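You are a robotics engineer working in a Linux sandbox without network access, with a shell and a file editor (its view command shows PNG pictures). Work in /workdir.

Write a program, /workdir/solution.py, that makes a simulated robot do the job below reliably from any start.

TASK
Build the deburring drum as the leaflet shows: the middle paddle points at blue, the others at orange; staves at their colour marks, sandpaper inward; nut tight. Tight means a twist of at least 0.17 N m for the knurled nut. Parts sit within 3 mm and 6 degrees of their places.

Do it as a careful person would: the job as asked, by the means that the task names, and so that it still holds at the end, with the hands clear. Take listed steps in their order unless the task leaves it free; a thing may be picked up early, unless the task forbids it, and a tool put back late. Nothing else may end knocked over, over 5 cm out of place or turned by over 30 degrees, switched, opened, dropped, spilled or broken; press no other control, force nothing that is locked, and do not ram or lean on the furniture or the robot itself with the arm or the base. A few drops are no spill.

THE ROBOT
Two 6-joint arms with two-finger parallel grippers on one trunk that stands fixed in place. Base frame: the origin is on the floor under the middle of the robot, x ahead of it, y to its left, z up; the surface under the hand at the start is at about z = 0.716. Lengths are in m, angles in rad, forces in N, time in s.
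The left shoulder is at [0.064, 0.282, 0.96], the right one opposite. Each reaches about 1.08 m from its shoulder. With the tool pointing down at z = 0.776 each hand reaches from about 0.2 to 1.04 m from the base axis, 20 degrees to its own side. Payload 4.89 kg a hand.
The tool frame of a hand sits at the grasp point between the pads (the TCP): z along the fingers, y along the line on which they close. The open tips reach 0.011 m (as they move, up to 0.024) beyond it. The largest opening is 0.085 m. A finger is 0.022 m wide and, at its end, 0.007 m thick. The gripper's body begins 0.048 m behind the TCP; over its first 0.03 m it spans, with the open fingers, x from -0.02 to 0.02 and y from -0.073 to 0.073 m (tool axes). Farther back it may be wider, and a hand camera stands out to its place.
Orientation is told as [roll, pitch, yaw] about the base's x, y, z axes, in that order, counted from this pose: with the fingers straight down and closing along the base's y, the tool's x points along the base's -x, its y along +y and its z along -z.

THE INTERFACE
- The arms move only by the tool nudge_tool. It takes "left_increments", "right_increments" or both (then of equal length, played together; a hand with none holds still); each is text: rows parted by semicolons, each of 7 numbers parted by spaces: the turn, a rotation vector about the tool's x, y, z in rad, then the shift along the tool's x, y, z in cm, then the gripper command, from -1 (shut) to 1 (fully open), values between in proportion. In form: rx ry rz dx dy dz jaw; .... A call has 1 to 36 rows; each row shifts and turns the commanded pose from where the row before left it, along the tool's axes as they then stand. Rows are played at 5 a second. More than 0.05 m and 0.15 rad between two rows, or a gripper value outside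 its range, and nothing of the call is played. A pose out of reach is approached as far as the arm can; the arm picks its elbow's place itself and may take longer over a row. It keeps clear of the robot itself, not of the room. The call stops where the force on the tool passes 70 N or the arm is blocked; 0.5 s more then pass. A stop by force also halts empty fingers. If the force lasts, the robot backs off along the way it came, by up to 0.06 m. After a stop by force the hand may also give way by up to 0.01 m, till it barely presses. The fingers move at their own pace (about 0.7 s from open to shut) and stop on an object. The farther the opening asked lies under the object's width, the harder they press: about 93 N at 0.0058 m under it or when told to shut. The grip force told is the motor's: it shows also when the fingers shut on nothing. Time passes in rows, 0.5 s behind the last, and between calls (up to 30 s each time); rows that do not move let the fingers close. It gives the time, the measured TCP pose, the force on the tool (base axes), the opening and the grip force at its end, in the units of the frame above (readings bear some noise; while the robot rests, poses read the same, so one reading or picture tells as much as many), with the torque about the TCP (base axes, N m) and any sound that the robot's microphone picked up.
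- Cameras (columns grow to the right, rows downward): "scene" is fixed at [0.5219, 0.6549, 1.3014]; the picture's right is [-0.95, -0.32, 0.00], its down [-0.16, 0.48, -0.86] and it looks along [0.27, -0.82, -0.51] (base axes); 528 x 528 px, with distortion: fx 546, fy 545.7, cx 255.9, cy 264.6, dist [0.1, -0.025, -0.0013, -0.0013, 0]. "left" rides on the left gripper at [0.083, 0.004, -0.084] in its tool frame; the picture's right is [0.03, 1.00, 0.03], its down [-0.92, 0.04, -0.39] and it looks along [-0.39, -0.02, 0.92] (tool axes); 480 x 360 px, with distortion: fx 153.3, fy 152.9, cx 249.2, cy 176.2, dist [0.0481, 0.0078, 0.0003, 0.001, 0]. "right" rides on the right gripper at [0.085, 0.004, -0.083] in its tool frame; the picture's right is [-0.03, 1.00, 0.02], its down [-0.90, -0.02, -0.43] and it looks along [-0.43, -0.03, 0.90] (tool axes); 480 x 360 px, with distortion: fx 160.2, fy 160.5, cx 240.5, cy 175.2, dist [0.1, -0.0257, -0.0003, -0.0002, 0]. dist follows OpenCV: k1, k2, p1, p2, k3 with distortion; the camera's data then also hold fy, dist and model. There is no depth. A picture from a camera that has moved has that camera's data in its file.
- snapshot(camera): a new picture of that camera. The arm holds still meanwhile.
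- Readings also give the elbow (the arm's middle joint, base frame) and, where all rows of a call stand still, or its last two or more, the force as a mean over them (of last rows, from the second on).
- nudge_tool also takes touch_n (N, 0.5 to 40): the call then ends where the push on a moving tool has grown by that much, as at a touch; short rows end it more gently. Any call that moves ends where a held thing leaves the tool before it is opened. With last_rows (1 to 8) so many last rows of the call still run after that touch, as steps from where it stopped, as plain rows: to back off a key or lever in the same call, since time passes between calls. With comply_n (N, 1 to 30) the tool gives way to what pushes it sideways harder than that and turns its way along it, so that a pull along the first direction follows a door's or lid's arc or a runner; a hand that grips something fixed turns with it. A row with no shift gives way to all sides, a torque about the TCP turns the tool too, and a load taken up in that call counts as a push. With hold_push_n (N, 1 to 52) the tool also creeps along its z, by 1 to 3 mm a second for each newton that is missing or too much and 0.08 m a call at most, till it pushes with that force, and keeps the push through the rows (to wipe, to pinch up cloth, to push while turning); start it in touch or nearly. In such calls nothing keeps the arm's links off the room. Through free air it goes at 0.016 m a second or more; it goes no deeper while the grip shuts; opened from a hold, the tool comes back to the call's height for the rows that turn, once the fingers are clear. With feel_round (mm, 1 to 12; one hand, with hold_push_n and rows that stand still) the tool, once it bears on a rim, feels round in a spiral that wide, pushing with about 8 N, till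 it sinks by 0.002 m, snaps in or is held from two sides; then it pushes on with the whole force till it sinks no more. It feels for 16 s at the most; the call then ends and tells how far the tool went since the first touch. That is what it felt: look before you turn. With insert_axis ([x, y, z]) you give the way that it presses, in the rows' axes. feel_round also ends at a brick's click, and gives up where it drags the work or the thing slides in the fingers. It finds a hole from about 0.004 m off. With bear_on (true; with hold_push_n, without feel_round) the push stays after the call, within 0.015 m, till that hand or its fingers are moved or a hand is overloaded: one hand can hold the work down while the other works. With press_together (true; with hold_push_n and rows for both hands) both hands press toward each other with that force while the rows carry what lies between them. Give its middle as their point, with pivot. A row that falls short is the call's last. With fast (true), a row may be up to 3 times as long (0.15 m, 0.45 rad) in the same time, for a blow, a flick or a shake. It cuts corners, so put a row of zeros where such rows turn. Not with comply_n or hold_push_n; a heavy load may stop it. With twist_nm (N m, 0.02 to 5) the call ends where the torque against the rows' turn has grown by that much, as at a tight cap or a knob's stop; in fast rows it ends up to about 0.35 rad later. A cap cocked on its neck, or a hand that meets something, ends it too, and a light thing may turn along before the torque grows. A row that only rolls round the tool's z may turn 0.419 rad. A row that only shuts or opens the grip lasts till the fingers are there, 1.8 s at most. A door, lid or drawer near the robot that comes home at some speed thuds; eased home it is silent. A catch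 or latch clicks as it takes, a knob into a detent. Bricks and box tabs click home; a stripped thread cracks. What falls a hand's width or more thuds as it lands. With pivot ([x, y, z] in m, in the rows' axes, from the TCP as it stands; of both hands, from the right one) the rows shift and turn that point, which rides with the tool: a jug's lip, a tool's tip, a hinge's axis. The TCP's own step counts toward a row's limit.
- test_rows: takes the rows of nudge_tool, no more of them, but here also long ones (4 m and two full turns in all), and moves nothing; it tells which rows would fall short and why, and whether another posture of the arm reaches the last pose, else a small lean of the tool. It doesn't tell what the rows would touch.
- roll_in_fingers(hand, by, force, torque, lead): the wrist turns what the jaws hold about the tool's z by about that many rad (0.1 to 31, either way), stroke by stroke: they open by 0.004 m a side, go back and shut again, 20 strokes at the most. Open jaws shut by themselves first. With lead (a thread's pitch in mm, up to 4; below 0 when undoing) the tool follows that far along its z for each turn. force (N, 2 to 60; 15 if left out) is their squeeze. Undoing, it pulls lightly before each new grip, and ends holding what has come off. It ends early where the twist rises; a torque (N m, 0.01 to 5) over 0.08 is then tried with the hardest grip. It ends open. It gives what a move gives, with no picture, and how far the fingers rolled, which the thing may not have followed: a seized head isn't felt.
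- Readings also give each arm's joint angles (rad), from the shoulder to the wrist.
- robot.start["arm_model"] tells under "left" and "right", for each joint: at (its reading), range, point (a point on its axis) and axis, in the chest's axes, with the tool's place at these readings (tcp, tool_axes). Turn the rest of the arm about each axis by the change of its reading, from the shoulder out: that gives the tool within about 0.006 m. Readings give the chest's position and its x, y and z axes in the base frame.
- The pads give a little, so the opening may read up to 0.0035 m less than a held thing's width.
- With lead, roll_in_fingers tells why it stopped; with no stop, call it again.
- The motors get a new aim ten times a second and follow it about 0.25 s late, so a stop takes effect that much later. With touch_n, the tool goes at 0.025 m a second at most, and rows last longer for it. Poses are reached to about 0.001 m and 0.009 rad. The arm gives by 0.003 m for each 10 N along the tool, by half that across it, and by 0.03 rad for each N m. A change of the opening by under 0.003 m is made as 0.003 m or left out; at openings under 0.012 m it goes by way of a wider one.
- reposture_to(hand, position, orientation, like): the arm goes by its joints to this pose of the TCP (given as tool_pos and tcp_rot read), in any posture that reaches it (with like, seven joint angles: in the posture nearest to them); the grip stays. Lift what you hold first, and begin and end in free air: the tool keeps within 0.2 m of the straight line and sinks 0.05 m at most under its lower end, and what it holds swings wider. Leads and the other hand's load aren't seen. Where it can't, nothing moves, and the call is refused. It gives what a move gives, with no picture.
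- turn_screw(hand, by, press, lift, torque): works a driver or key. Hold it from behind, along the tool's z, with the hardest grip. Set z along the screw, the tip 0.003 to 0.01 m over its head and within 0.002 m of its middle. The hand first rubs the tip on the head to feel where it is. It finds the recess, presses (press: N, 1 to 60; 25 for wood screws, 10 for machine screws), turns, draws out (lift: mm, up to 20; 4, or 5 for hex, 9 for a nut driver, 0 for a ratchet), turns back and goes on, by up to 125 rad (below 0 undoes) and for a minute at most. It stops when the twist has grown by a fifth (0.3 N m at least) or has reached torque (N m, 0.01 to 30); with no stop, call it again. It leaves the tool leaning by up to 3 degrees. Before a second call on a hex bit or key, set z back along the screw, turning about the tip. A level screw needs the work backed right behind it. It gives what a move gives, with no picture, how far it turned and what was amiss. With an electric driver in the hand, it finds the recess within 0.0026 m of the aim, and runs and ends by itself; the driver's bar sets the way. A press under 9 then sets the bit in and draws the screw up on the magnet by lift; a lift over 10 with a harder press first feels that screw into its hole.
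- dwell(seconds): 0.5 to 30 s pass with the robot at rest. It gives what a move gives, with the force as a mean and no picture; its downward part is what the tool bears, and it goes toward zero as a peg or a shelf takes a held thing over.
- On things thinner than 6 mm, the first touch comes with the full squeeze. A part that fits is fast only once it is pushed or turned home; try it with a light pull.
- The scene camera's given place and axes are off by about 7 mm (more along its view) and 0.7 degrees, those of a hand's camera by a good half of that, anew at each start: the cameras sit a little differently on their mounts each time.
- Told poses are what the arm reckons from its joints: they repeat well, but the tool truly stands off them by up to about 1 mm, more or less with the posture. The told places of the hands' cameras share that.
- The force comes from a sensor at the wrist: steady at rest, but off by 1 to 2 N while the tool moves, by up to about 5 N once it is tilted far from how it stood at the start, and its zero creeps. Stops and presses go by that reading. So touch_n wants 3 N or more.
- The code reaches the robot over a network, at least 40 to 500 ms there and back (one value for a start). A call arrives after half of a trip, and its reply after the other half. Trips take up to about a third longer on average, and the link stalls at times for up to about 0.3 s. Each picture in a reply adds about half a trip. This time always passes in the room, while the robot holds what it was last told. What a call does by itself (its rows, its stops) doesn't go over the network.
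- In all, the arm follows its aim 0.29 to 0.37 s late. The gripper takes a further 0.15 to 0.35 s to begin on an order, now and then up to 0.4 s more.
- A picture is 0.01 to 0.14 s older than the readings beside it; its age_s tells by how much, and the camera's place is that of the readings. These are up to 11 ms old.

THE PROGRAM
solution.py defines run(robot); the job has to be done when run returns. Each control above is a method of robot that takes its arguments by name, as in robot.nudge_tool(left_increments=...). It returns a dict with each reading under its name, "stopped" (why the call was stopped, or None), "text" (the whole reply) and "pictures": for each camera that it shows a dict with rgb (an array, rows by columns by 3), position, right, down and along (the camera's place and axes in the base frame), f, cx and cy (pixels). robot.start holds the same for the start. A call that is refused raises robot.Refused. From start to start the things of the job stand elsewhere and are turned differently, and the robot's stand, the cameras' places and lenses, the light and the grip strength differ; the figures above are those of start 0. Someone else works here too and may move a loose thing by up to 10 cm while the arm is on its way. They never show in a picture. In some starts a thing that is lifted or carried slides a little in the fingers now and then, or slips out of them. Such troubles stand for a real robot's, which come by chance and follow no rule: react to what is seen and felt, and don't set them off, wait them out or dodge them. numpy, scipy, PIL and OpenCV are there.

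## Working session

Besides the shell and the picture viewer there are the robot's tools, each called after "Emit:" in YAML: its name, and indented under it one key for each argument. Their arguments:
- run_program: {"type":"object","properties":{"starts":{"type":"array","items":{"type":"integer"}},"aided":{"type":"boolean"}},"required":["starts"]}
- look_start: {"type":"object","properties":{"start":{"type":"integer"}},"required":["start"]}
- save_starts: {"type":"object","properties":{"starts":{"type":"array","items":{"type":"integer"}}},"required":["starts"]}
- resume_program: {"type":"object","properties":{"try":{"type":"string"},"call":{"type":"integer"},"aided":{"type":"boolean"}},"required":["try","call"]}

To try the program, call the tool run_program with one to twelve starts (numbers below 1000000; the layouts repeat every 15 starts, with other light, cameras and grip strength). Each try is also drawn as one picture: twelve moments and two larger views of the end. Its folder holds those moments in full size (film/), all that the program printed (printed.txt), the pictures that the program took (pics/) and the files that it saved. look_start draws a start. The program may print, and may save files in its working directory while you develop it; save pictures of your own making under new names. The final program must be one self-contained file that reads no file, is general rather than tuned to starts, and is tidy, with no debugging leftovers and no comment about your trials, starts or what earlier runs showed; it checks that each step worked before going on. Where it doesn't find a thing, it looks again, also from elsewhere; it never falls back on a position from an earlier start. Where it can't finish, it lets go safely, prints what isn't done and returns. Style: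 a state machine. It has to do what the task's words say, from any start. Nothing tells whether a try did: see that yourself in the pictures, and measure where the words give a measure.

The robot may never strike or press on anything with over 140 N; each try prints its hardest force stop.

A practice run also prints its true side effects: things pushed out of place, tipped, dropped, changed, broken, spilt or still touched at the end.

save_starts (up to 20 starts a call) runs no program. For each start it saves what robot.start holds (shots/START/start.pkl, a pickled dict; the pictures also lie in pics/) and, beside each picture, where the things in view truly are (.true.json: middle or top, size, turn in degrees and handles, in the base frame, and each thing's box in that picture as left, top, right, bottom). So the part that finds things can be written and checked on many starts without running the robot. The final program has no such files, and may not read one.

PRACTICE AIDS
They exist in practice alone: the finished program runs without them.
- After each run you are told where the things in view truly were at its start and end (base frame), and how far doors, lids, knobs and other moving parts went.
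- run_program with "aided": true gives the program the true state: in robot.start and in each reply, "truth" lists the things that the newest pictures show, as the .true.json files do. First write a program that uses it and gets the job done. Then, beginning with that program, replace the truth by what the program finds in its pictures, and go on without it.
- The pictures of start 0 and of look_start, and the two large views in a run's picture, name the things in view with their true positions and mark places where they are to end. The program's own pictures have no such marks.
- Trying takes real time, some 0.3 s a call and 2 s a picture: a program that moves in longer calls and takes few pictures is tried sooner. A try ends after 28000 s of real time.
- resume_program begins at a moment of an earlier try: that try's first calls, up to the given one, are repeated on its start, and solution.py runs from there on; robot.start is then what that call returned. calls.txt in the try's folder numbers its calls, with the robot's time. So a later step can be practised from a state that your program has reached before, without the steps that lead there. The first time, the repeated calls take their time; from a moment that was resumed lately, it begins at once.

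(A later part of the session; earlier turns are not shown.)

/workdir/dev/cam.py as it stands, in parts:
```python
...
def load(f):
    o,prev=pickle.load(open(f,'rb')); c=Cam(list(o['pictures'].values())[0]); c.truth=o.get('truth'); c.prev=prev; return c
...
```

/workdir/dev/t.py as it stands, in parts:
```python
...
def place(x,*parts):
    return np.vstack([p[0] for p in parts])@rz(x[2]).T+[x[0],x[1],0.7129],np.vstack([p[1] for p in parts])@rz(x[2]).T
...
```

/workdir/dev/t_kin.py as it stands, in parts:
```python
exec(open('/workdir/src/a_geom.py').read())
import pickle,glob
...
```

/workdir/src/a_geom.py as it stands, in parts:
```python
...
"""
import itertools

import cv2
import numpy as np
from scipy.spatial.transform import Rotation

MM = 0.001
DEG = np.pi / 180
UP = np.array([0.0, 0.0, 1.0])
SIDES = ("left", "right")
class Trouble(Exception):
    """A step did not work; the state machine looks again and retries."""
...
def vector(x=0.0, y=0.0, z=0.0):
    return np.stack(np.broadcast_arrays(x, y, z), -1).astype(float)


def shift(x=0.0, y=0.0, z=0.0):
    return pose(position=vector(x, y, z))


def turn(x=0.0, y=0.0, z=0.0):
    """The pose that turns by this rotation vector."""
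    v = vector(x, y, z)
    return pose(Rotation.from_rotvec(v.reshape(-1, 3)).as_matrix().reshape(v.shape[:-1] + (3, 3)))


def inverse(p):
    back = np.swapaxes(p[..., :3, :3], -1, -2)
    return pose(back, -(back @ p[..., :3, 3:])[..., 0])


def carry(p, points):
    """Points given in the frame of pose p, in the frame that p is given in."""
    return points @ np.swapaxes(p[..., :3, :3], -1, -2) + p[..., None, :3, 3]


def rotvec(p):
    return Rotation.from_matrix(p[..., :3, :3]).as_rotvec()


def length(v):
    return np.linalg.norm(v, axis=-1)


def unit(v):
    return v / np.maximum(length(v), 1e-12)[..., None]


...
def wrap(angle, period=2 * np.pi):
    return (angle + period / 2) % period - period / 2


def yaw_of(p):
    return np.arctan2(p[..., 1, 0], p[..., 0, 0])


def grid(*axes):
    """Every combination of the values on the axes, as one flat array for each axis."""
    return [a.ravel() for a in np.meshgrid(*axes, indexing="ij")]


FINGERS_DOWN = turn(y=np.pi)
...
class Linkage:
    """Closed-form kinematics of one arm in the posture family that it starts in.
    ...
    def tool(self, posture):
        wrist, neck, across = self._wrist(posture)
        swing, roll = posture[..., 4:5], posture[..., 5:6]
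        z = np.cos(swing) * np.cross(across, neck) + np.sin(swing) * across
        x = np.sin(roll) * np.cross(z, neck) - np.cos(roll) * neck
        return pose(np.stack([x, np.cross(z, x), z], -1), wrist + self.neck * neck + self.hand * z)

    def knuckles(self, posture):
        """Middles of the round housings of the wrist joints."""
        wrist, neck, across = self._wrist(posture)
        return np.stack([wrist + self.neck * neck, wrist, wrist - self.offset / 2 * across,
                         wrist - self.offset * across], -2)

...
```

```bash
cd /workdir
cat > src/b_hand.py <<'E'


# ---------------------------------------------------------------- the hand

WIDEST = 0.085


def fingertip(gap):
    """How far the fingertips reach beyond the TCP at this opening."""
    return np.sqrt(0.0575 ** 2 - (gap / 2 - 0.0055) ** 2) - 0.033


def loft(*sections):
    """The corners of a block through two sections (z, x from, x to, y from, y to), in mm."""
    return MM * np.array([[[(x, y, z) for y in ys] for x in (x0, x1)] for z, x0, x1, *ys in sections])


def finger_blocks(gap):
    """Fingers, their links and the palm as blocks in the tool frame."""
    tip, half = fingertip(gap) / MM, gap / 2 / MM
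    finger = [loft((tip, -11, 11, half, half + 7.5), (tip - 38, -11, 11, half, half + 13)),
              loft((tip - 35, -14, 14, half, half + 26), (-62, -14, 14, 25, 64 + half / 4)),
              loft((tip - 39, -19.5, 19.5, half, half + 14), (-62, -19.5, 19.5, 6, 22 + half / 3))]
    palm = loft((-48, -20, 20, -30, 30), (-78, -20, 20, -62, 62))
    return finger + [block * (1, -1, 1) for block in finger] + [palm]


def block_skin(block, spacing=0.007):
    """Points all over the surface of a block."""
    counts = [int(length(np.diff(block, axis=a)).max() / spacing) + 2 for a in range(3)]
    share = np.stack(grid(*(np.linspace(0, 1, n) for n in counts)))
    share = share[:, ((share == 0) | (share == 1)).any(0)]
    return np.einsum("in,jn,kn,ijkc->nc", *np.stack([1 - share, share], 1), block)


def hand_skin(gap, lens):
    """Points all over the hand and its camera, in the tool frame."""
    x, y, z = lens / MM
    blocks = finger_blocks(gap) + [
        loft((-78, -20, 20, -42, 42), (-102, -32, 32, -38, 38)),
        loft((-82, -58, -36, -20, 20), (-121, -58, -36, -20, 20)),
        loft((z + 4, -12 + x, 17 + x, y - 16, y + 16), (z - 30, x - 10, x + 23, y - 16, y + 16)),
        loft((z - 10, x - 12, x, -4, 4), (-121, 30, 45, -4, 4))]
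    angle, back = grid(np.arange(0, 360, 12) * DEG, np.arange(0.102, 0.24, 0.012))
    barrel = vector(0.04 * np.cos(angle), 0.04 * np.sin(angle), -back)
    return np.vstack([block_skin(block) for block in blocks] + [barrel])
E
cat > src/c_view.py <<'E'


# ---------------------------------------------------------------- pictures

class Camera:
    """What is known of one hand camera: its place on the hand and the error in that place."""

    def __init__(self, picture, tool):
        self.mount = inverse(tool) @ self.told_pose(picture)
        self.error = np.eye(4)

    @staticmethod
    def told_pose(picture):
        axes = np.transpose([picture["right"], picture["down"], picture["along"]])
        return pose(Rotation.from_matrix(axes).as_matrix(), picture["position"])


class View:
    """One picture of a hand camera."""

    def __init__(self, picture, camera, gap):
        self.camera, self.told = camera, camera.told_pose(picture)
        self.tool = self.told @ inverse(camera.mount)
        self.focal = np.array([picture["f"], picture.get("fy", picture["f"])])
        self.middle = np.array([picture["cx"], picture["cy"]])
        self.distortion = np.array(picture.get("dist", np.zeros(5)), float)
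        self.rgb = cv2.GaussianBlur(np.asarray(picture["rgb"], np.float32), (0, 0), 0.5)
        self.free = self._beside_fingers(gap)

    @property
    def pose(self):
        return self.told @ self.camera.error

    @property
    def eye(self):
        return self.pose[:3, 3]

    def project(self, points):
        """Pixels of points; those far out of view land far outside the picture."""
        where = self.pose
        local = (points - where[:3, 3]) @ where[:3, :3]
        x, y = np.moveaxis(local[..., :2] / np.maximum(local[..., 2:], MM), -1, 0)
        k1, k2, p1, p2, k3 = self.distortion
        r2 = np.minimum(x * x + y * y, 3.2)
        radial = 1 + r2 * (k1 + r2 * (k2 + r2 * k3)) + 2 * np.clip(p1 * y + p2 * x, -0.1, 0.1)
        return np.stack([x * radial + p2 * r2, y * radial + p1 * r2], -1) * self.focal + self.middle

    def paint(self, canvas, points, value):
        """Fills the outline of a convex body into a picture-sized canvas."""
        pixels = np.clip(self.project(points.reshape(-1, 3)), -3000, 3000)
        cv2.fillConvexPoly(canvas, cv2.convexHull(np.round(pixels).astype(np.int32)), value)

    def _beside_fingers(self, gap):
        free = np.ones(self.rgb.shape[:2], np.float32)
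        for block in finger_blocks(gap):
            self.paint(free, carry(self.tool, block), 0)
        return cv2.erode(free, np.ones((5, 5)), borderValue=0)


def sample(image, pixels, how=cv2.INTER_LINEAR):
    """Values of an image at pixels in an array of any shape; 0 outside the image."""
    flat = pixels.reshape(-1, 2).astype(np.float32)
    rows = np.resize(flat, (len(flat) // 1000 + 1, 1000, 2))
    values = cv2.remap(image, rows, None, how).reshape((-1,) + image.shape[2:])
    return values[:len(flat)].reshape(pixels.shape[:-1] + image.shape[2:])
E
cat > dev/t_hand.py <<'E'
for f in 'a_geom b_hand c_view'.split(): exec(open(f'/workdir/src/{f}.py').read())
import pickle
def T(r,side): return pose(Rotation.from_euler('xyz',r[side+'_tcp_rot']).as_matrix(),r[side+'_tool_pos'])@FINGERS_DOWN
m=np.load('/workdir/dev/m7.npy');ims=[]
for f in ['005_start7/h2','011_start7/ing0','011_start7/ley1','005_start7/b0','005_start7/h0','005_start7/h3','005_start7/h4','005_start7/h5']:
    o,r=pickle.load(open(f'/workdir/runs/{f}.pkl','rb'));(side,p),=o['pictures'].items()
    c=Camera(p,T(r,side))
    if side=='right':c.error=shift(*m[:3])@turn(*m[3:])
    v=View(p,c,r[side+'_grip_width']);im=np.array(p['rgb'])
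    im=(255*(im/255)**.6).astype(np.uint8)
    if side=='right':
        im[(cv2.dilate(v.free,np.ones((3,3)))>v.free)]=(255,0,0);im=cv2.resize(im,(800,600))
    else:
        im=cv2.resize(im[50:210,40:253],None,fx=3.75,fy=3.75,interpolation=cv2.INTER_CUBIC);im=cv2.resize(im,(800,600))
        for u in v.project(carry(T(r,'right'),hand_skin(r['right_grip_width'],np.array([.085,.004,-.083])))): cv2.circle(im,tuple(((u+.5-(40,50))*3.75).astype(int)),0,(255,0,0),-1)
    ims.append(im)
cv2.imwrite('/workdir/v/a.png',cv2.resize(np.vstack([np.hstack(ims[k:k+2]) for k in (0,2,4,6)]),None,fx=.75,fy=.75,interpolation=cv2.INTER_AREA)[...,::-1])
E
python dev/t_hand.py
```

```text
(no output)
```

View /workdir/v/a.png

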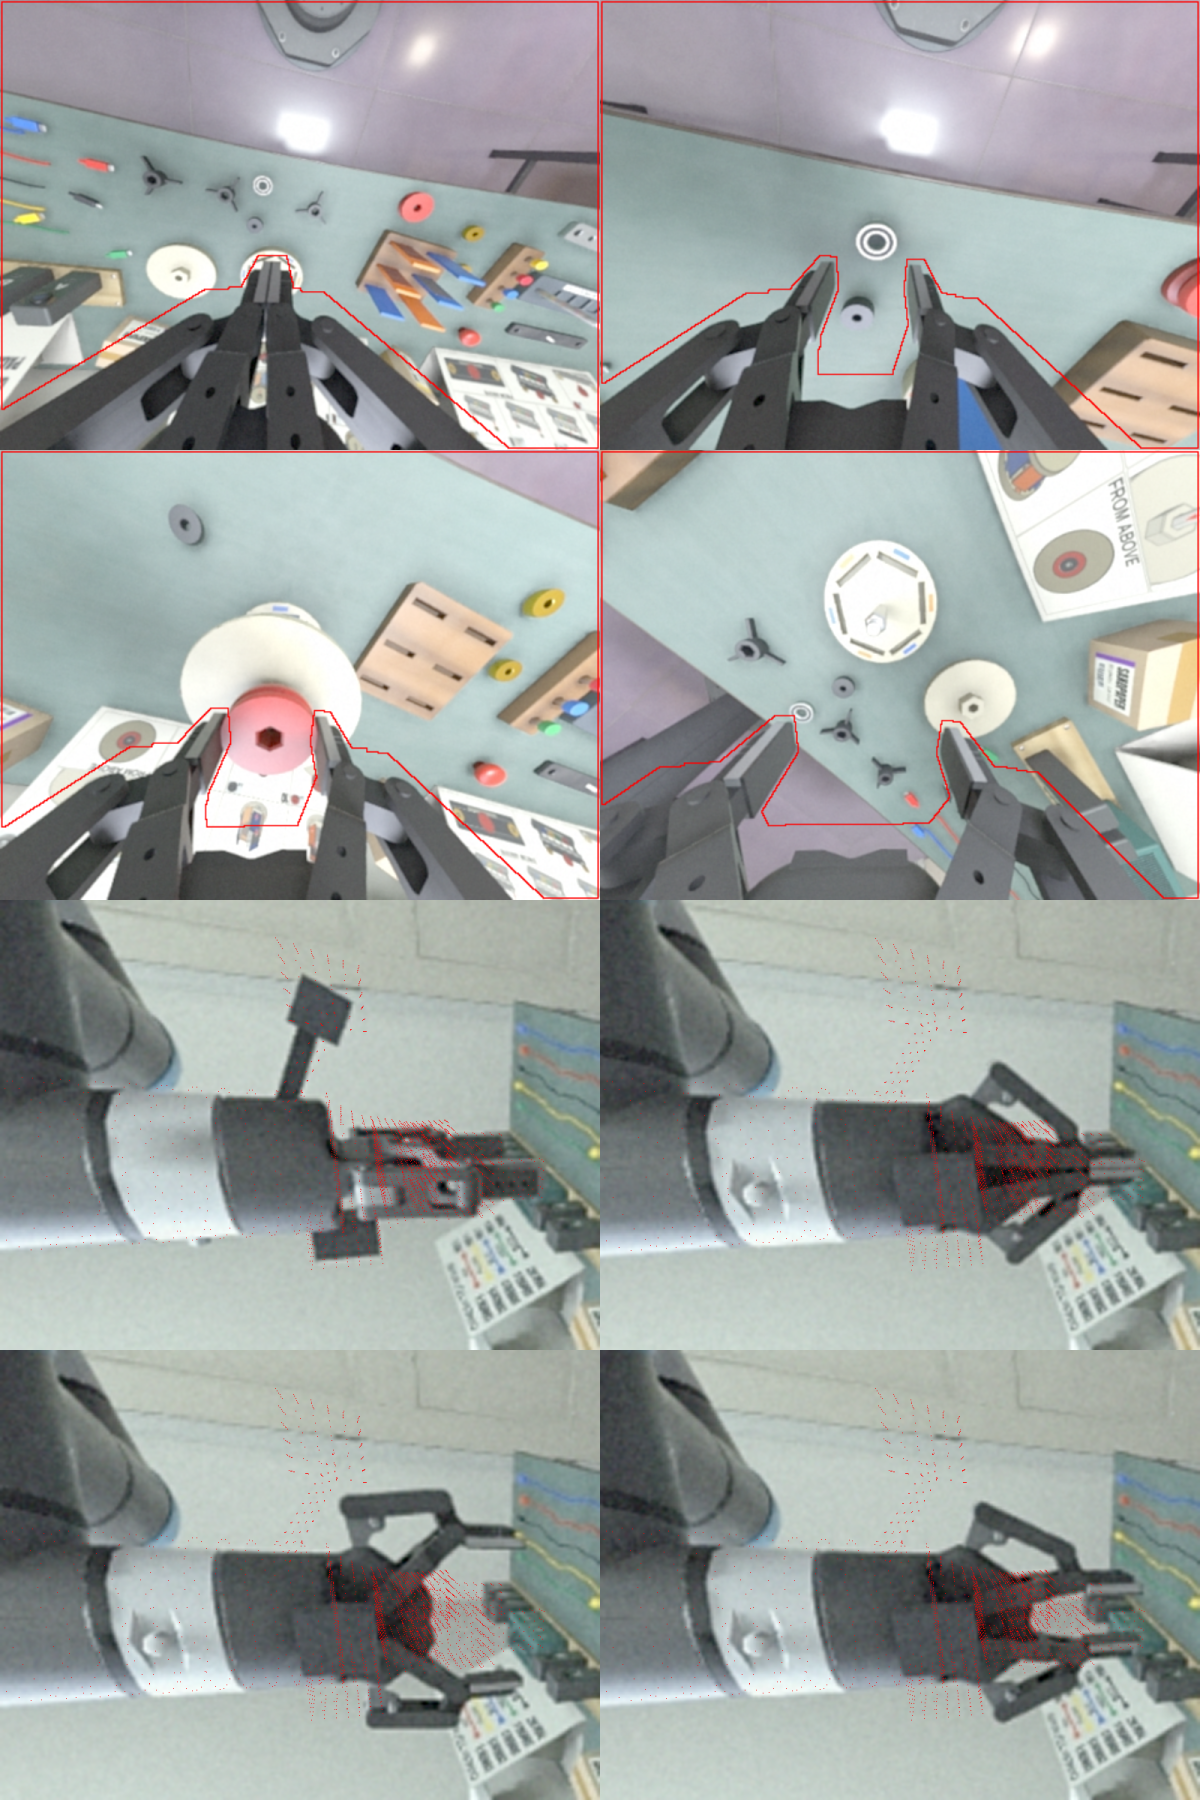

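```bash
cd /workdir && cat > dev/base.py <<'E'
import glob,pickle,json,sys,time,os
for f in sorted(glob.glob('/workdir/src/*.py')): exec(compile(open(f).read(),f,'exec'))
np.set_printoptions(precision=3,suppress=True,linewidth=170)
def TT(r,side): return pose(Rotation.from_euler('xyz',r[side+'_tcp_rot']).as_matrix(),r[side+'_tool_pos'])@FINGERS_DOWN
def start_truth(s):
    T={}
    for f in glob.glob(f'/workdir/shots/{s}/pics/*.true.json'):
        for x in json.load(open(f))['things']: T[(x['name'],tuple(x['centre']))]=x
    return list(T.values())
def start_views(s):
    st=pickle.load(open(f'/workdir/shots/{s}/start.pkl','rb'))
    return [View(st['pictures'][d],Camera(st['pictures'][d],TT(st,d)),.085) for d in SIDES]
def montage(ims,cols,f='/workdir/v/a.png',sc=1):
    ims=[np.clip(i if i.ndim==3 else np.dstack([i]*3),0,255).astype(np.uint8) for i in ims]
    h=max(i.shape[0] for i in ims);w=max(i.shape[1] for i in ims);W=np.zeros((h*((len(ims)+cols-1)//cols),w*cols,3),np.uint8)
    for k,i in enumerate(ims): W[k//cols*h:k//cols*h+i.shape[0],k%cols*w:k%cols*w+i.shape[1]]=i
    cv2.imwrite(f,cv2.resize(W,None,fx=sc,fy=sc,interpolation=cv2.INTER_AREA)[...,::-1])
E
cat > dev/t_col.py <<'E'
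exec(open('/workdir/dev/base.py').read())
P=[]
for s in range(20):
    T=start_truth(s);b=[t for t in T if t['name']=='drum base'][0];z0=b['foot_top_z'][0];sc=b['size'][0]/.122
    for v in start_views(s):
        L=np.log(v.rgb+8);a=L[...,0]-L[...,1];bb=L[...,2]-L[...,1]
        g=(a<-.08)&(bb<.08)&(v.free>0)&(v.rgb[...,1]>50)
        tab=np.median(v.rgb[g],0);P.append(('table',tab,tab))
        for c in v.rgb[cv2.erode(g.astype(np.uint8),np.ones((5,5)))>0][::1500]:P.append(('t',c,tab))
        for t in T:
            r={'drum base':(28,20),'drum end disc':(42,13),'drive pulley':(17,16),'knurled nut':(10,15),'ball bearing':(11,9),'thumb nut':(10,15),'sanding stave':(1,93)}.get(t['name'])
            if r:
                an=np.arange(12)*30*DEG;u=v.project(vector(t['centre'][0]+r[0]*MM*np.cos(an),t['centre'][1]+r[0]*MM*np.sin(an),z0+r[1]*MM*sc))
                if sample(v.free,u).min()>0:P.append((t['name'],np.median(sample(v.rgb,u),0),tab))
ims=[]
for rel in (0,1):
    im=np.full((800,900,3),255,np.uint8)
    px=lambda a,b:(int(350+a*280),int(330-b*280))
    for k in np.arange(-1.5,2,.25): cv2.line(im,px(k,-2),px(k,2),(220,)*3 if k else (0,0,0));cv2.line(im,px(-2,k),px(2,k),(220,)*3 if k else (0,0,0))
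    for n,c,tab in P:
        l=np.log(c+8)-rel*np.log(tab+8);p=px(l[0]-l[1]-rel*.3,l[2]-l[1])
        col={'drum base':(200,0,200),'drum end disc':(255,100,255),'knurled nut':(0,0,0),'ball bearing':(130,130,130),'table':(0,255,0)}.get(n,tuple(map(int,c)))
        cv2.circle(im,p,1 if n=='t' else 3,col,-1)
    ims.append(im)
montage(ims,2)
for n in ('drum base','drum end disc','knurled nut','ball bearing','t'):
    print(n,np.percentile([c[1]/t[1] for k,c,t in P if k==n],[0,5,50,95,100]))
E
python dev/t_col.py
```

```text
drum base [1.29  1.383 1.568 1.882 1.907]
drum end disc [1.293 1.316 1.508 1.848 1.867]
knurled nut [0.325 0.355 0.664 1.042 1.163]
ball bearing [0.456 0.519 0.976 1.45  1.58 ]
t [0.458 0.729 1.013 1.246 1.602]
```

View /workdir/v/a.png

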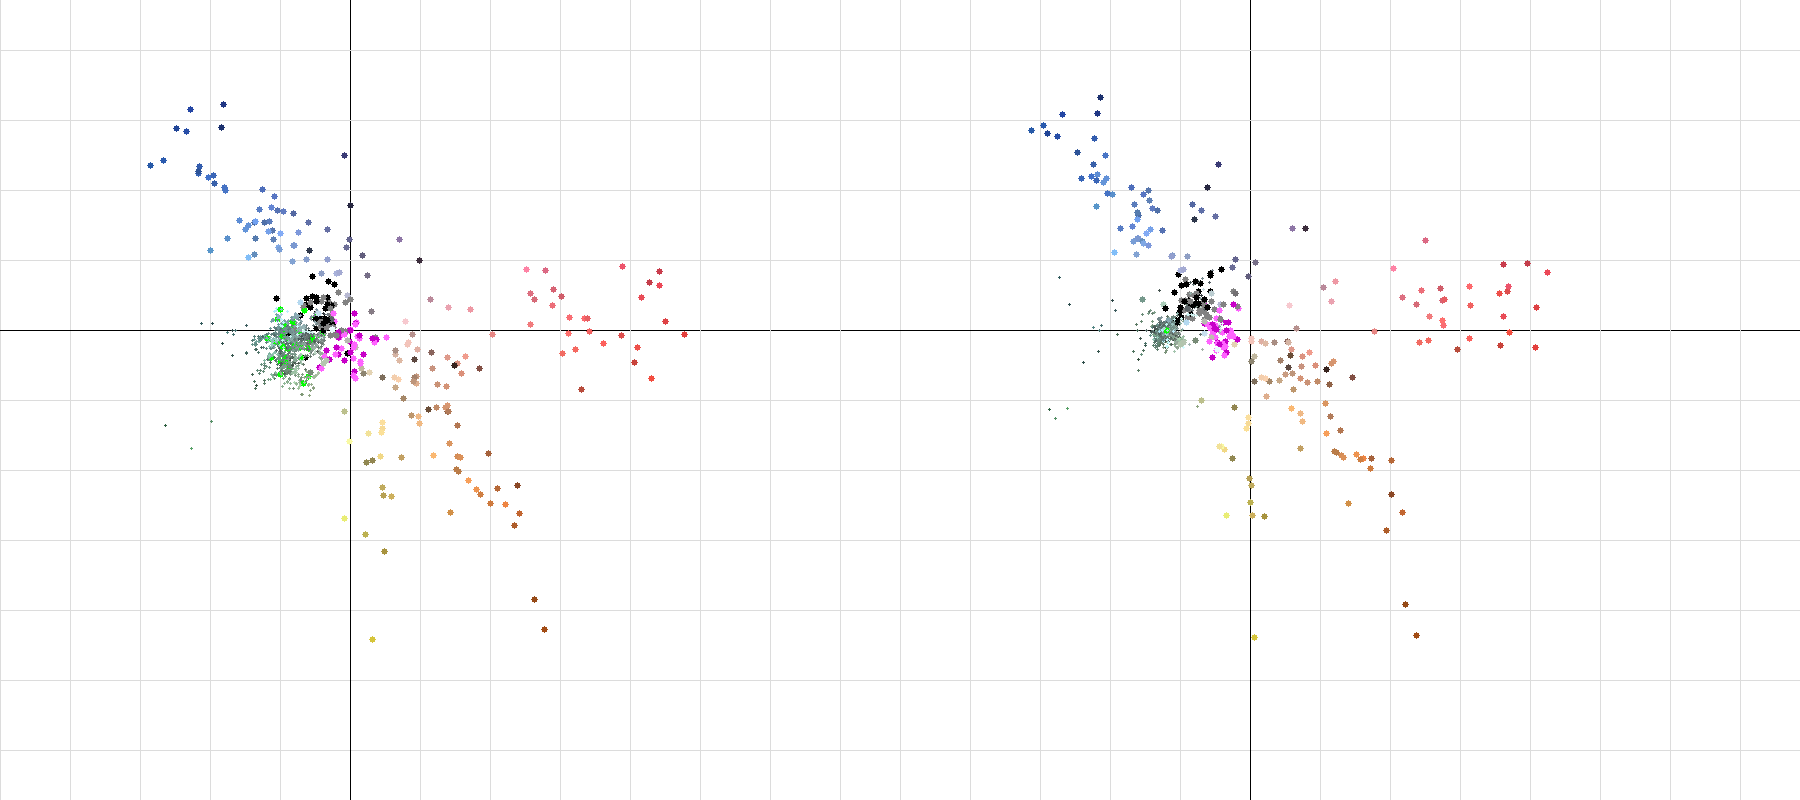

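```bash
cd /workdir && python - <<'E'
s=open('src/c_view.py').read()
s=s.replace("""        self.free = self._beside_fingers(gap)
""","""        self.free = self._beside_fingers(gap)
        self.colours = self._colours()
""")
s=s.replace("""

def sample(""",'''
    def _colours(self):
        """For each colour name, how much each pixel has it, judged against the green bench top."""
        red, green, blue = cv2.split(np.log(cv2.GaussianBlur(self.rgb, (0, 0), 0.6) + 8))
        measures = np.dstack([red - green, blue - green, green])
        greenish = (green - red > 0.05) & (2 * green - red - blue > 0.09) & (green > 4)
        usable = greenish & (self.free > 0)
        bench = np.median(measures[usable], 0) if usable.sum() > 500 else (-0.2, -0.05, 4.9)
        warm, cool, shade = cv2.split((measures - bench).astype(np.float32))
        bench = ramp(np.hypot(warm, cool), 0.13, 0.09) * ramp(warm + cool, 0.13, 0.07) * ramp(shade, -0.9, -0.6)
        dull = ramp(np.hypot(warm - 0.14, cool - 0.05), 0.3, 0.22) * (1 - bench)
        return {"bench": bench, "other": 1 - bench, "grey": dull,
                "cream": dull * ramp(shade, 0.05, 0.2), "dark": dull * ramp(shade, 0.35, 0.15),
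                "red": ramp(warm, 0.3, 0.42) * ramp(cool + 0.3 * warm, 0.0, 0.1),
                "orange": ramp(warm, 0.25, 0.35) * ramp(cool + 0.1 * warm, 0.04, -0.04),
                "blue": ramp(cool - warm, 0.17, 0.3) * ramp(cool, 0.1, 0.2)}


def ramp(value, zero, one):
    return np.clip((value - zero) / (one - zero), 0, 1)


def sample(''')
open('src/c_view.py','w').write(s)
E
cat >> dev/base.py <<'E'
def classpic(v):
    C={'bench':(0,110,0),'cream':(255,255,200),'dark':(90,90,90),'red':(255,0,0),'orange':(255,150,0),'blue':(0,0,255)}
    return sum(v.colours[k][...,None]*np.array(c) for k,c in C.items())*v.free[...,None]
E
cat > dev/t_col.py <<'E'
exec(open('/workdir/dev/base.py').read())
ims=[]
for s in (0,3,4,6,9,12,14,16):
    for v in start_views(s): ims+=[v.rgb[70:300],classpic(v)[70:300]]
montage(ims,4)
E
python dev/t_col.py
```

```text
(no output)
```

View /workdir/v/a.png

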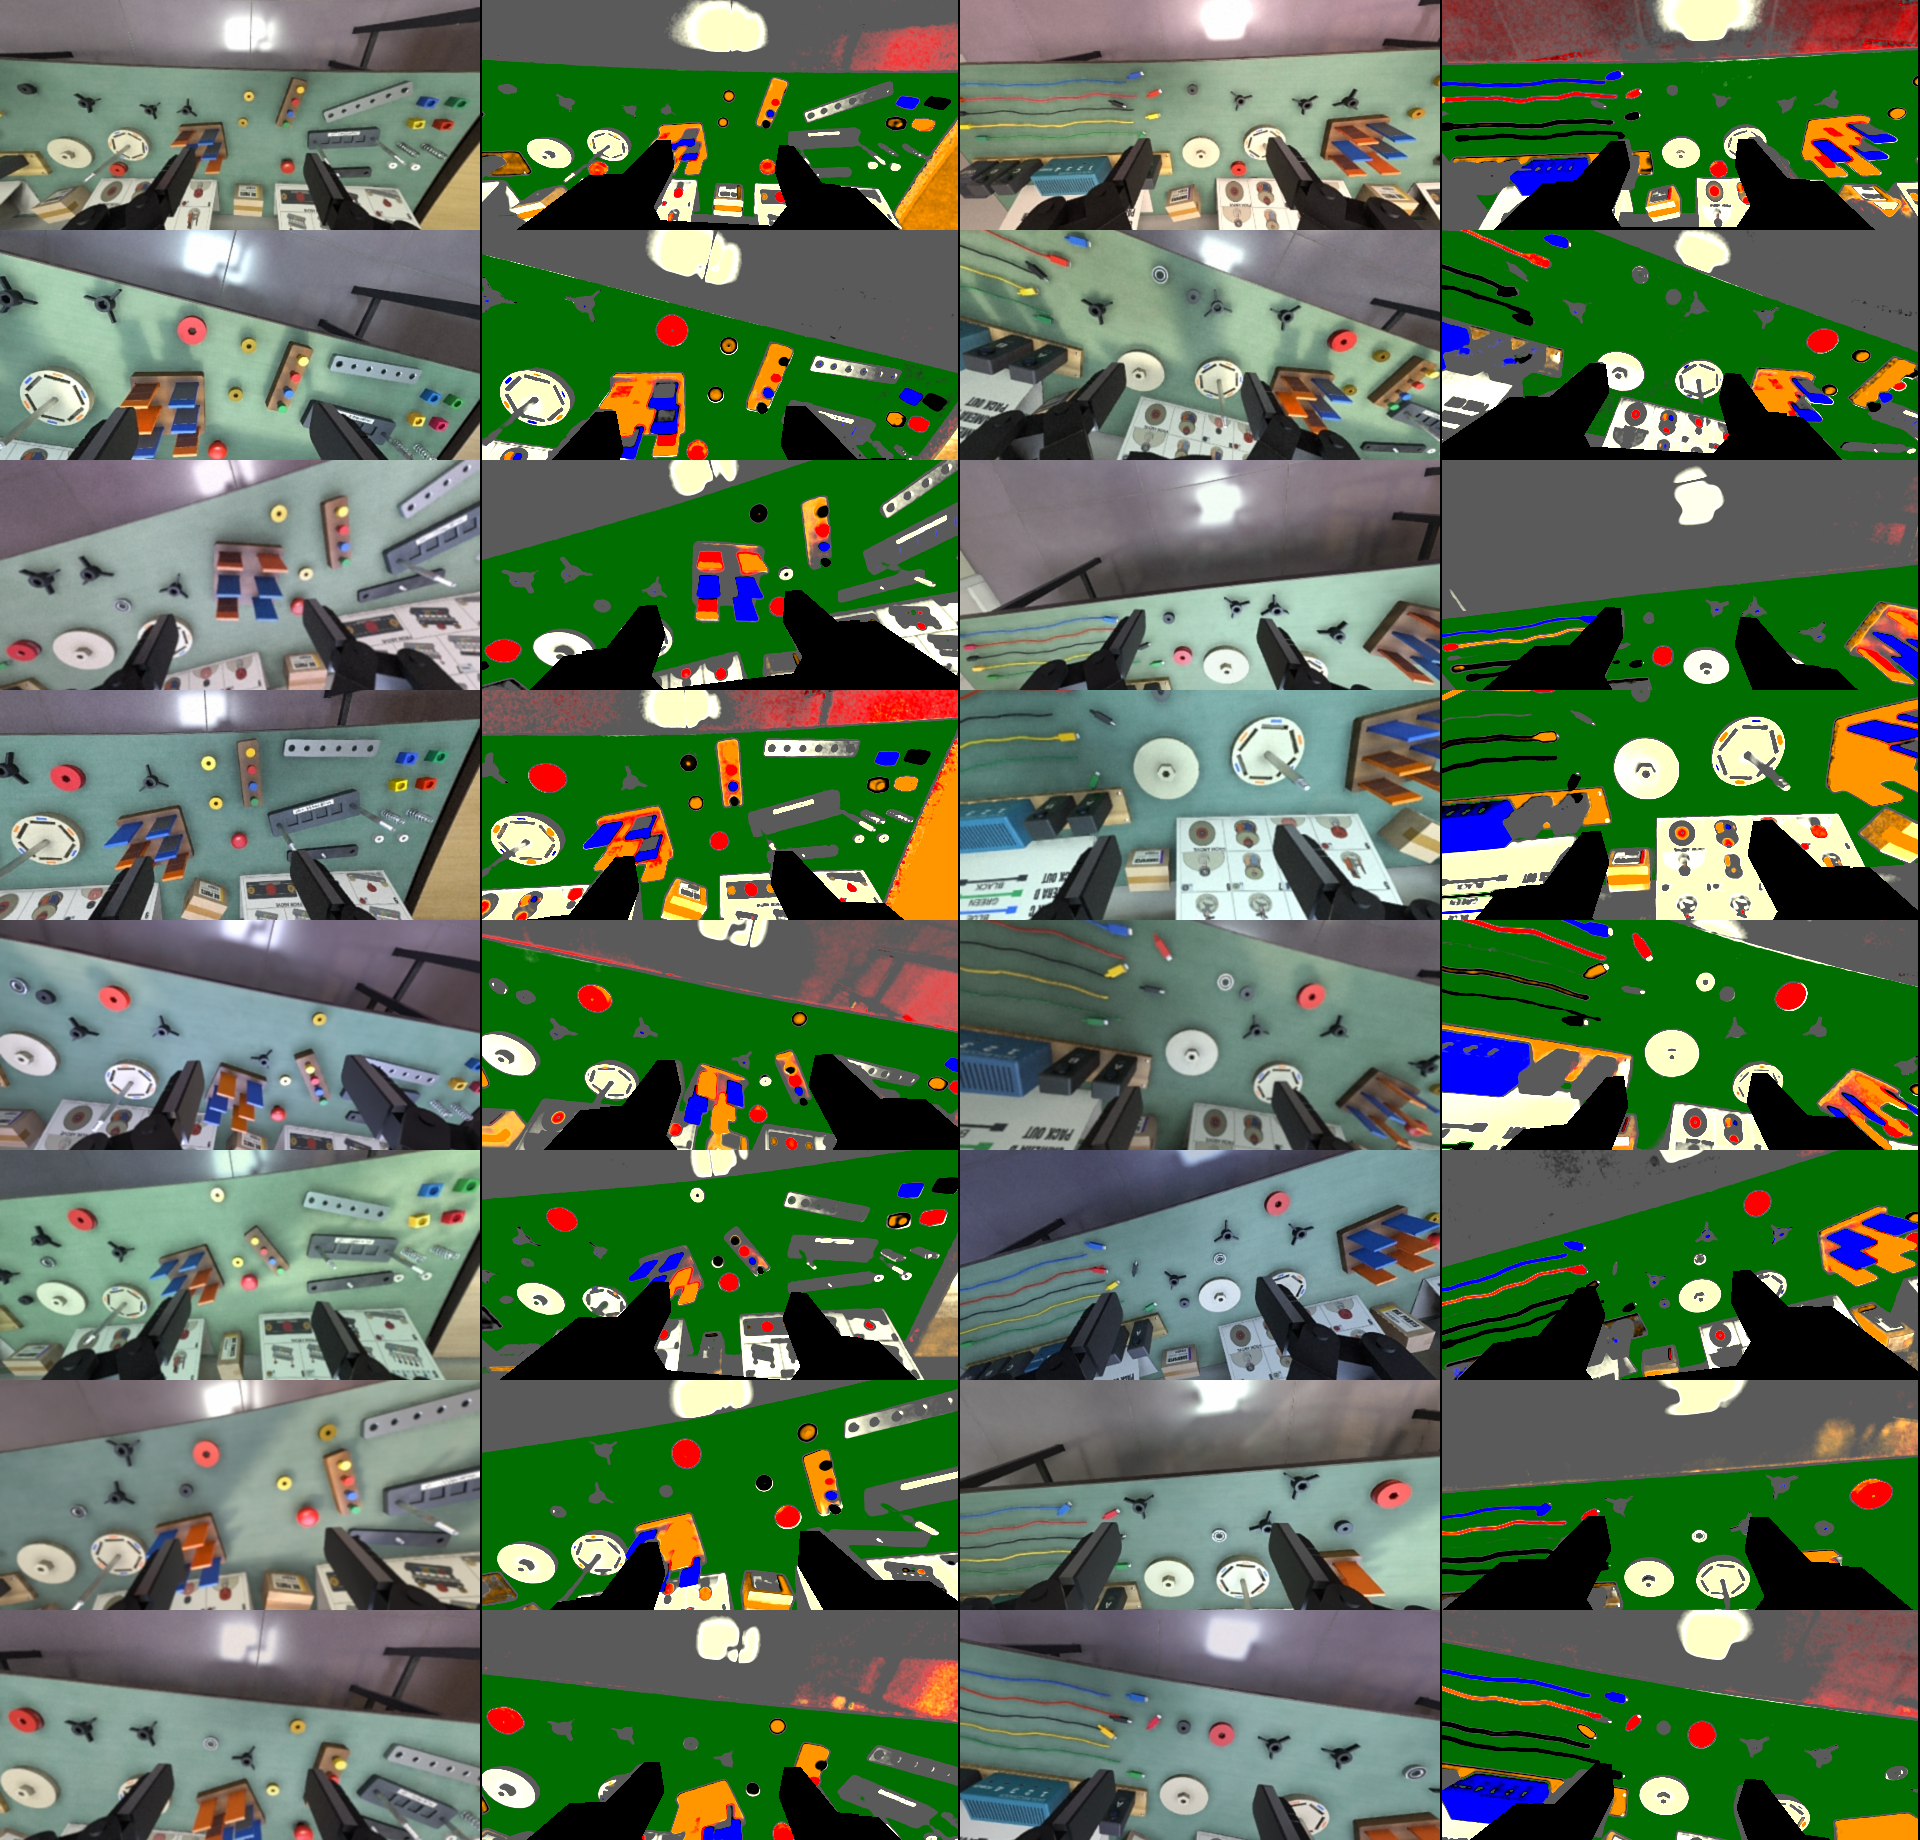

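```bash
cd /workdir && python - <<'E'
s=open('src/c_view.py').read()
s=s.replace("""        self.colours = self._colours()
""","")
s=s.replace("    def _colours(self):","    @functools.cached_property\n    def colours(self):")
s=s.replace("""        bench = np.median(measures[usable], 0) if usable.sum() > 500 else (-0.2, -0.05, 4.9)
        warm, cool, shade = cv2.split((measures - bench).astype(np.float32))
        bench = ramp(np.hypot(warm, cool), 0.13, 0.09) * ramp(warm + cool, 0.13, 0.07) * ramp(shade, -0.9, -0.6)
""","""        typical = np.median(measures[usable], 0) if usable.sum() > 500 else (-0.2, -0.05, 4.9)
        warm, cool, shade = cv2.split((measures - typical).astype(np.float32))
        around = np.log(cv2.medianBlur(self.rgb[..., 1].astype(np.uint8), 13) + np.float32(8))
        bench = (ramp(np.hypot(warm, cool), 0.13, 0.09) * ramp(warm + cool, 0.13, 0.07)
                 * ramp(shade, -0.9, -0.6) * ramp(abs(green - around), 0.2, 0.1))
""")
open('src/c_view.py','w').write(s)
s=open('src/a_geom.py').read()
s=s.replace("import itertools\n","import functools\nimport itertools\n").replace("import Rotation\n","import Rotation, Slerp\n")
open('src/a_geom.py','w').write(s)
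E
cat > src/f_terrain.py <<'E'


# ----------------------------------------------------- what is in the way

MAP_CORNER = np.array([0.15, -0.96])
MAP_SIZE = np.array([1.2, 1.92])
CELL = 0.002


def map_points(cell):
    """The middles of the cells of a map of the work area, at height 0."""
    x, y = (MAP_CORNER[k] + (np.arange(round(MAP_SIZE[k] / cell)) + 0.5) * cell for k in (0, 1))
    return vector(x[:, None], y)


def map_value(image, points):
    cells = ((points[..., :2] - MAP_CORNER) / MAP_SIZE * image.shape).astype(int)
    cells = np.clip(cells, 0, np.array(image.shape) - 1)
    return image[cells[..., 0], cells[..., 1]]


def disk(cells):
    return cv2.getStructuringElement(cv2.MORPH_ELLIPSE, (2 * cells + 1,) * 2)


class Clutter:
    """An upper bound on the height of everything that is not a part of the drum.

    Space is free where some picture shows the bench top, or a known part, behind it.
    """

    CELL = 0.006
    LEVELS = np.array([250, 220, 190, 160, 135, 110, 90, 70, 55, 40, 30, 20, 10, 0]) * MM

    def __init__(self, bench_height):
        self.ground = map_points(self.CELL) + bench_height * UP
        self.heights = np.full(self.ground.shape[:2], self.LEVELS[0], np.float32)
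        self.bench = np.zeros(self.heights.shape, np.uint8)

    def carve(self, view, bodies):
        depth = 9 * np.float32(view.colours["bench"] > 0.5)
        depth = cv2.erode(depth, disk(1))
        known = np.zeros_like(depth)
        for corners in bodies:
            view.paint(known, corners, length(corners - view.eye).max() + 0.015)
        depth = np.maximum(depth, cv2.dilate(known, disk(5))) * view.free
        for level in self.LEVELS[::-1]:
            doubtful = self.heights > level + MM
            points = self.ground[doubtful] + level * UP
            clear = length(points - view.eye) < sample(depth, view.project(points), cv2.INTER_NEAREST)
            self.heights[doubtful] = np.where(clear, level, self.heights[doubtful])
        self.bench = cv2.morphologyEx(np.uint8(self.heights == 0), cv2.MORPH_OPEN, disk(2))

    def relief(self):
        """Heights above the bench top; there is nothing between the robot and the bench."""
        passed = np.maximum.accumulate(self.bench, 0)
        return np.where((passed == 0) & (passed[-1] > 0), np.float32(0), self.heights)


class Terrain:
    """Height maps of the bench with all that stands on it, with three widths of safety margin."""

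    def __init__(self, bench_height, clutter, bodies):
        size = tuple(np.round(MAP_SIZE / CELL).astype(int)[::-1])
        relief = cv2.resize(clutter.relief(), size, interpolation=cv2.INTER_NEAREST)
        for corners in sorted(bodies, key=lambda corners: corners[:, 2].max()):
            cells = ((corners[:, :2] - MAP_CORNER) / CELL - 0.5)[:, ::-1]
            outline = cv2.convexHull(np.round(16 * cells).astype(np.int32))
            cv2.fillConvexPoly(relief, outline, float(corners[:, 2].max() - bench_height), shift=4)
        self.relief = relief
        self.tight = bench_height + relief + 0.0005
        self.easy = bench_height + cv2.dilate(relief + 0.003 * (relief > 0), disk(3))
        self.roomy = bench_height + cv2.dilate(relief, disk(8)) + 0.016


def lift_needed(heights, points):
    """How far each set of points has to rise to be above a height map."""
    return (map_value(heights, points) - points[..., 2]).max(-1)
E
cat > src/g_arm.py <<'E'


# ---------------------------------------------------------------- the arms

ROWS_A_CALL = 36


def resample(path, shares):
    """Poses at fractional indices of a path."""
    index = np.arange(len(path))
    turns = Slerp(index, Rotation.from_matrix(path[:, :3, :3]))(shares)
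    return pose(turns.as_matrix(), np.transpose([np.interp(shares, index, path[:, k, 3]) for k in range(3)]))


def paced(path, step):
    """A path cut into legs of rows; each leg starts and ends gently and fits into one call."""
    path = np.asarray(path)
    moves = inverse(path[:-1]) @ path[1:]
    cost = np.maximum(length(moves[:, :3, 3]) / step, length(rotvec(moves)) / 0.14) + 1e-9
    clock = np.r_[0, np.cumsum(cost)]
    marks = np.linspace(0, clock[-1], int(clock[-1] / (ROWS_A_CALL - 4)) + 2)
    legs = []
    for begin, end in zip(marks, marks[1:]):
        pace = np.r_[0.3, np.ones(int(end - begin) + 1), 0.3] if end - begin > 0.3 else np.ones(1)
        times = begin + (end - begin) * np.cumsum(pace) / pace.sum()
        legs.append(resample(path, np.interp(times, clock, np.arange(len(path)))))
    return legs


class Arm:
    """One arm: its readings, its commanded pose and the ways in which it moves."""

    def __init__(self, robot, side):
        self.robot, self.side = robot, side
        self.linkage = Linkage(robot.start, side)
        self.read(robot.start)
        self.aim, self.jaws = self.tool, WIDEST
        self.camera = Camera(robot.start["pictures"][side], self.tool)
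        self.load = np.zeros((0, 3))
        self.skins = {}
        heading = 0.7 if side == "left" else -0.7
        self.rest = self.linkage.tool(np.array([heading, 0.33, 0.33, 0, 0, 0]))

    # Readings and calls

    def read(self, reply):
        angles = Rotation.from_euler("xyz", reply[self.side + "_tcp_rot"])
        self.tool = pose(angles.as_matrix(), reply[self.side + "_tool_pos"]) @ FINGERS_DOWN
        self.gap = reply[self.side + "_grip_width"]
        self.force = np.array(reply[self.side + "_force"])
        self.twist = reply[self.side + "_moment"][2]

    def look(self):
        return View(self.robot.snapshot(camera=self.side)["pictures"][self.side], self.camera, self.gap)

    def play(self, poses, **options):
        """Moves through the poses in one call. Tells whether a touch or a twist ended it."""
        poses = np.asarray(poses)
        steps = inverse(np.concatenate([self.aim[None], poses[:-1]])) @ poses
        rows = np.c_[rotvec(steps), 100 * steps[:, :3, 3], np.full(len(steps), 2 * self.jaws / WIDEST - 1)]
        options[self.side + "_increments"] = "; ".join(" ".join(f"{v:.6f}" for v in row) for row in rows)
        reply = self.robot.nudge_tool(**options)
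        self.read(reply)
        miss = inverse(poses[-1]) @ self.tool
        arrived = length(miss[:3, 3]) < 0.005 and length(rotvec(miss)) < 0.04
        pushed = "hold_push_n" in options
        if reply["stopped"] or pushed or not arrived:
            self.aim = self.tool
        else:
            self.aim = resample(np.stack([poses[-1], self.tool]), [0.25 if len(poses) > 3 else 0])[0]
        touched = "as was asked" in (reply["stopped"] or "")
        if not touched and (reply["stopped"] or not (arrived or pushed)):
            raise Trouble(f"the {self.side} arm did not get there: {reply['stopped'] or 'it fell short'}")
        return touched

    def follow(self, legs, **options):
        """Plays legs of rows, as many in a call as fit."""
        while legs:
            count = np.searchsorted(np.cumsum([len(leg) for leg in legs]), ROWS_A_CALL, "right")
            if self.play(np.concatenate(legs[:count]), **options):
                return True
            legs = legs[count:]
        return False

    def slide(self, goal, step=0.02, **options):
        """Moves along a straight line."""
        return self.follow(paced([self.aim, goal], step), **options)

    def grip(self, gap):
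        gap = min(gap, WIDEST)
        if gap != self.jaws:
            self.jaws = gap
            self.play([self.aim])

    # Keeping clear of things

    def skin(self, gap):
        key = round(gap / 0.002)
        if key not in self.skins:
            self.skins[key] = hand_skin(min(key * 0.002, WIDEST), self.camera.mount[:3, 3])
        return self.skins[key]

    def lift_needed(self, heights, tools, skin):
        """How far each tool pose has to rise for the hand and the wrist to be above a height map."""
        angle = np.arange(8) * np.pi / 4
        underside = np.vstack([vector(0.05 * np.cos(angle), 0.05 * np.sin(angle), -0.065), -0.075 * UP])
        wrist = self.linkage.knuckles(self.linkage.posture(tools))[..., None, :] + underside
        return np.maximum(lift_needed(heights, carry(tools, skin)), lift_needed(heights, wrist).max(-1))

    def raised(self, terrain, tools, skin):
        """The tool poses, each lifted to where it is well clear of everything."""
        return shift(z=np.maximum(self.lift_needed(terrain.roomy, tools, skin), 0)) @ tools

    def slack(self, tools):
        return self.linkage.slack(self.linkage.posture(tools))

    def within_reach(self, tools):
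        """The tool poses, drawn in toward the shoulder where they are too far out."""
        posture = self.linkage.posture(tools)
        farthest = np.sqrt((self.linkage.span - 0.006) ** 2 - posture[:, 2] ** 2)
        most_roll = self.linkage.most_roll - 0.04
        posture[:, 1] = np.minimum(posture[:, 1], farthest)
        posture[:, 5] = np.clip(posture[:, 5], -most_roll, most_roll)
        return self.linkage.tool(posture)

    def direct_way(self, start, goal):
        """Poses from start to goal; a load goes straight and stays as level as the ends allow."""
        ends = self.linkage.posture(np.stack([start, goal]))
        share = np.linspace(0, 1, 70)
        if not len(self.load):
            return self.linkage.tool(np.linspace(*ends, len(share)))
        rough = (ends[1] - ends[0])[[0, 5]].sum()
        sideways = turn(z=np.pi / 2)
        spin = rough + wrap(yaw_of(goal @ sideways) - yaw_of(start @ sideways) - rough)
        path = turn(z=spin * share) @ resample(np.stack([start, turn(z=-spin) @ goal]), share)
        path[:, :3, 3] = np.linspace(start[:3, 3], goal[:3, 3], len(share))
        return path

    def travel(self, goal, terrain):
        """Goes straight up till the hand is clear, across over everything, and straight down."""
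        skin = np.vstack([self.skin(self.gap), self.load])
        up, down = self.raised(terrain, np.stack([self.aim, goal]), skin)
        path = self.within_reach(self.direct_way(up, down))
        index = np.arange(len(path))
        for _ in range(8):
            lift = self.lift_needed(terrain.roomy, path, skin)
            if lift.max() < MM:
                break
            hump = (lift - 0.005 * abs(index[:, None] - index)).max(1)
            path = self.within_reach(shift(z=np.maximum(hump, 0)) @ path)
        rise = self.within_reach(resample(np.stack([self.aim, up]), np.linspace(0, 1, 8)))
        stages = [([self.aim, *rise, path[0]], 0.025), (path, 0.04), ([path[-1], down, goal], 0.025)]
        self.follow([leg for poses, step in stages for leg in paced(poses, step)])

    def viewpoint(self, terrain, target, distance, slant=(0, 0), roll=None):
        """A free pose whose camera sees the target, and how far it is from the view asked for.

        `slant` is the level part of the direction from the target to the camera.
        """
        bearing, zenith, spin, away = grid(np.arange(12) * 30 * DEG, np.array([3, 17, 31, 45]) * DEG,
                                           np.arange(12) * 30 * DEG, distance * np.array([1, 1.2, 1.5, 1.9]))
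        gaze = shift(*target) @ turn(z=bearing) @ turn(y=zenith) @ turn(z=spin) @ shift(z=away)
        tools = gaze @ FINGERS_DOWN @ turn(y=10 * DEG) @ shift(*-self.camera.mount[:3, 3])
        posture = self.linkage.posture(tools)
        roll, weight = (self.linkage.posture(self.aim)[5], 0.05) if roll is None else (roll, 0.4)
        cost = length(gaze[:, :2, 2] - slant) + 0.8 * np.log(away / distance) + weight * abs(posture[:, 5] - roll)
        order = [k for k in np.argsort(cost)]
        order = np.array(order)[self.linkage.slack(posture[order]) > 0.005]
        for batch in np.array_split(order, len(order) // 40 + 1):
            clear = batch[self.lift_needed(terrain.roomy, tools[batch], self.skin(self.gap)) < -0.01]
            if len(clear):
                return tools[clear[0]], cost[clear[0]]
        return None, np.inf
E
cat > dev/rec.py <<'E'


# ---- development wrapper
import pickle as _pickle, time as _time, zlib as _zlib
np.set_printoptions(precision=3, suppress=True, linewidth=200)
class Recorder:
    def __init__(self, robot):
        self._r = robot; self.start = robot.start; self.Refused = robot.Refused; self.n = 0; self.last = robot.start; self.truth = robot.start.get('truth')
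        self._f = open('log.pkl', 'wb'); self._dump('start', {}, robot.start)
    def _dump(self, name, kw, o):
        o = {k: v for k, v in o.items() if k != 'text' and (k != 'truth' or name in ('start', 'snapshot'))}
        _pickle.dump((name, kw, o), self._f); self._f.flush()
    def __getattr__(self, name):
        def call(**kw):
            o = getattr(self._r, name)(**kw); self.n += 1; self._dump(name, kw, o)
            if name == 'snapshot': self.truth = o.get('truth')
            else: self.last = o
            odd = {k: v for k, v in o.items() if k == 'heard' or 'out of reach' in k or (k == 'stopped' and v and 'as was asked' not in v)}
            if odd: dbg('ODD', odd)
            return o
        return call
REC = None
def dbg(*a):
    with open('dbg.txt', 'a') as f: print('[%d %.0f]' % (REC.n, REC.last.get('time', 0)), *a, file=f)
E
cat > dev/e5.py <<'E'
def run(robot):
    global REC
    robot=REC=Recorder(robot)
    b=[t for t in robot.truth if t['name']=='drum base'][0];z0=0.72
    B=np.r_[b['centre'][:2],z0+.02]
    arms=[Arm(robot,s) for s in SIDES];cl=Clutter(z0)
    bodies=[B+loft((0,-10,10,-10,10),(150,-10,10,-10,10)).reshape(-1,3)]
    for a in arms: cl.carve(View(robot.start['pictures'][a.side],a.camera,a.gap),[])
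    T=lambda:Terrain(z0,cl,bodies)
    arms[1].travel(arms[1].rest,T())
    for a in arms:
        sg=1 if a.side=='left' else -1
        u=unit((B-a.linkage.root)[:2]);n=np.array([-u[1],u[0]])*sg
        for tgt,d,sl,roll in [(B+[0,.18*sg,0],.36,0*u,2.6*sg),(B,.27,.55*n,1.3*sg),(B,.25,-.65*u,0),(B,.27,-.5*n-.1*u,-1.3*sg),(B,.26,.1*u,-2.6*sg),(B+[-.1,.2*sg,0],.27,-.3*u,-1.5*sg)]:
            t0=_time.time();p,c=a.viewpoint(T(),tgt,d,sl,roll);t1=_time.time()
            a.travel(p,T());v=a.look();t2=_time.time();cl.carve(v,[]);dbg(a.side,c,v.eye-tgt,a.linkage.posture(p),(a.tool-p)[:3,3]*1e3,t1-t0,t2-t1,_time.time()-t2)
        a.travel(a.rest,T())
E
cat src/*.py dev/rec.py dev/e5.py > solution.py
```

```text
(no output)
```

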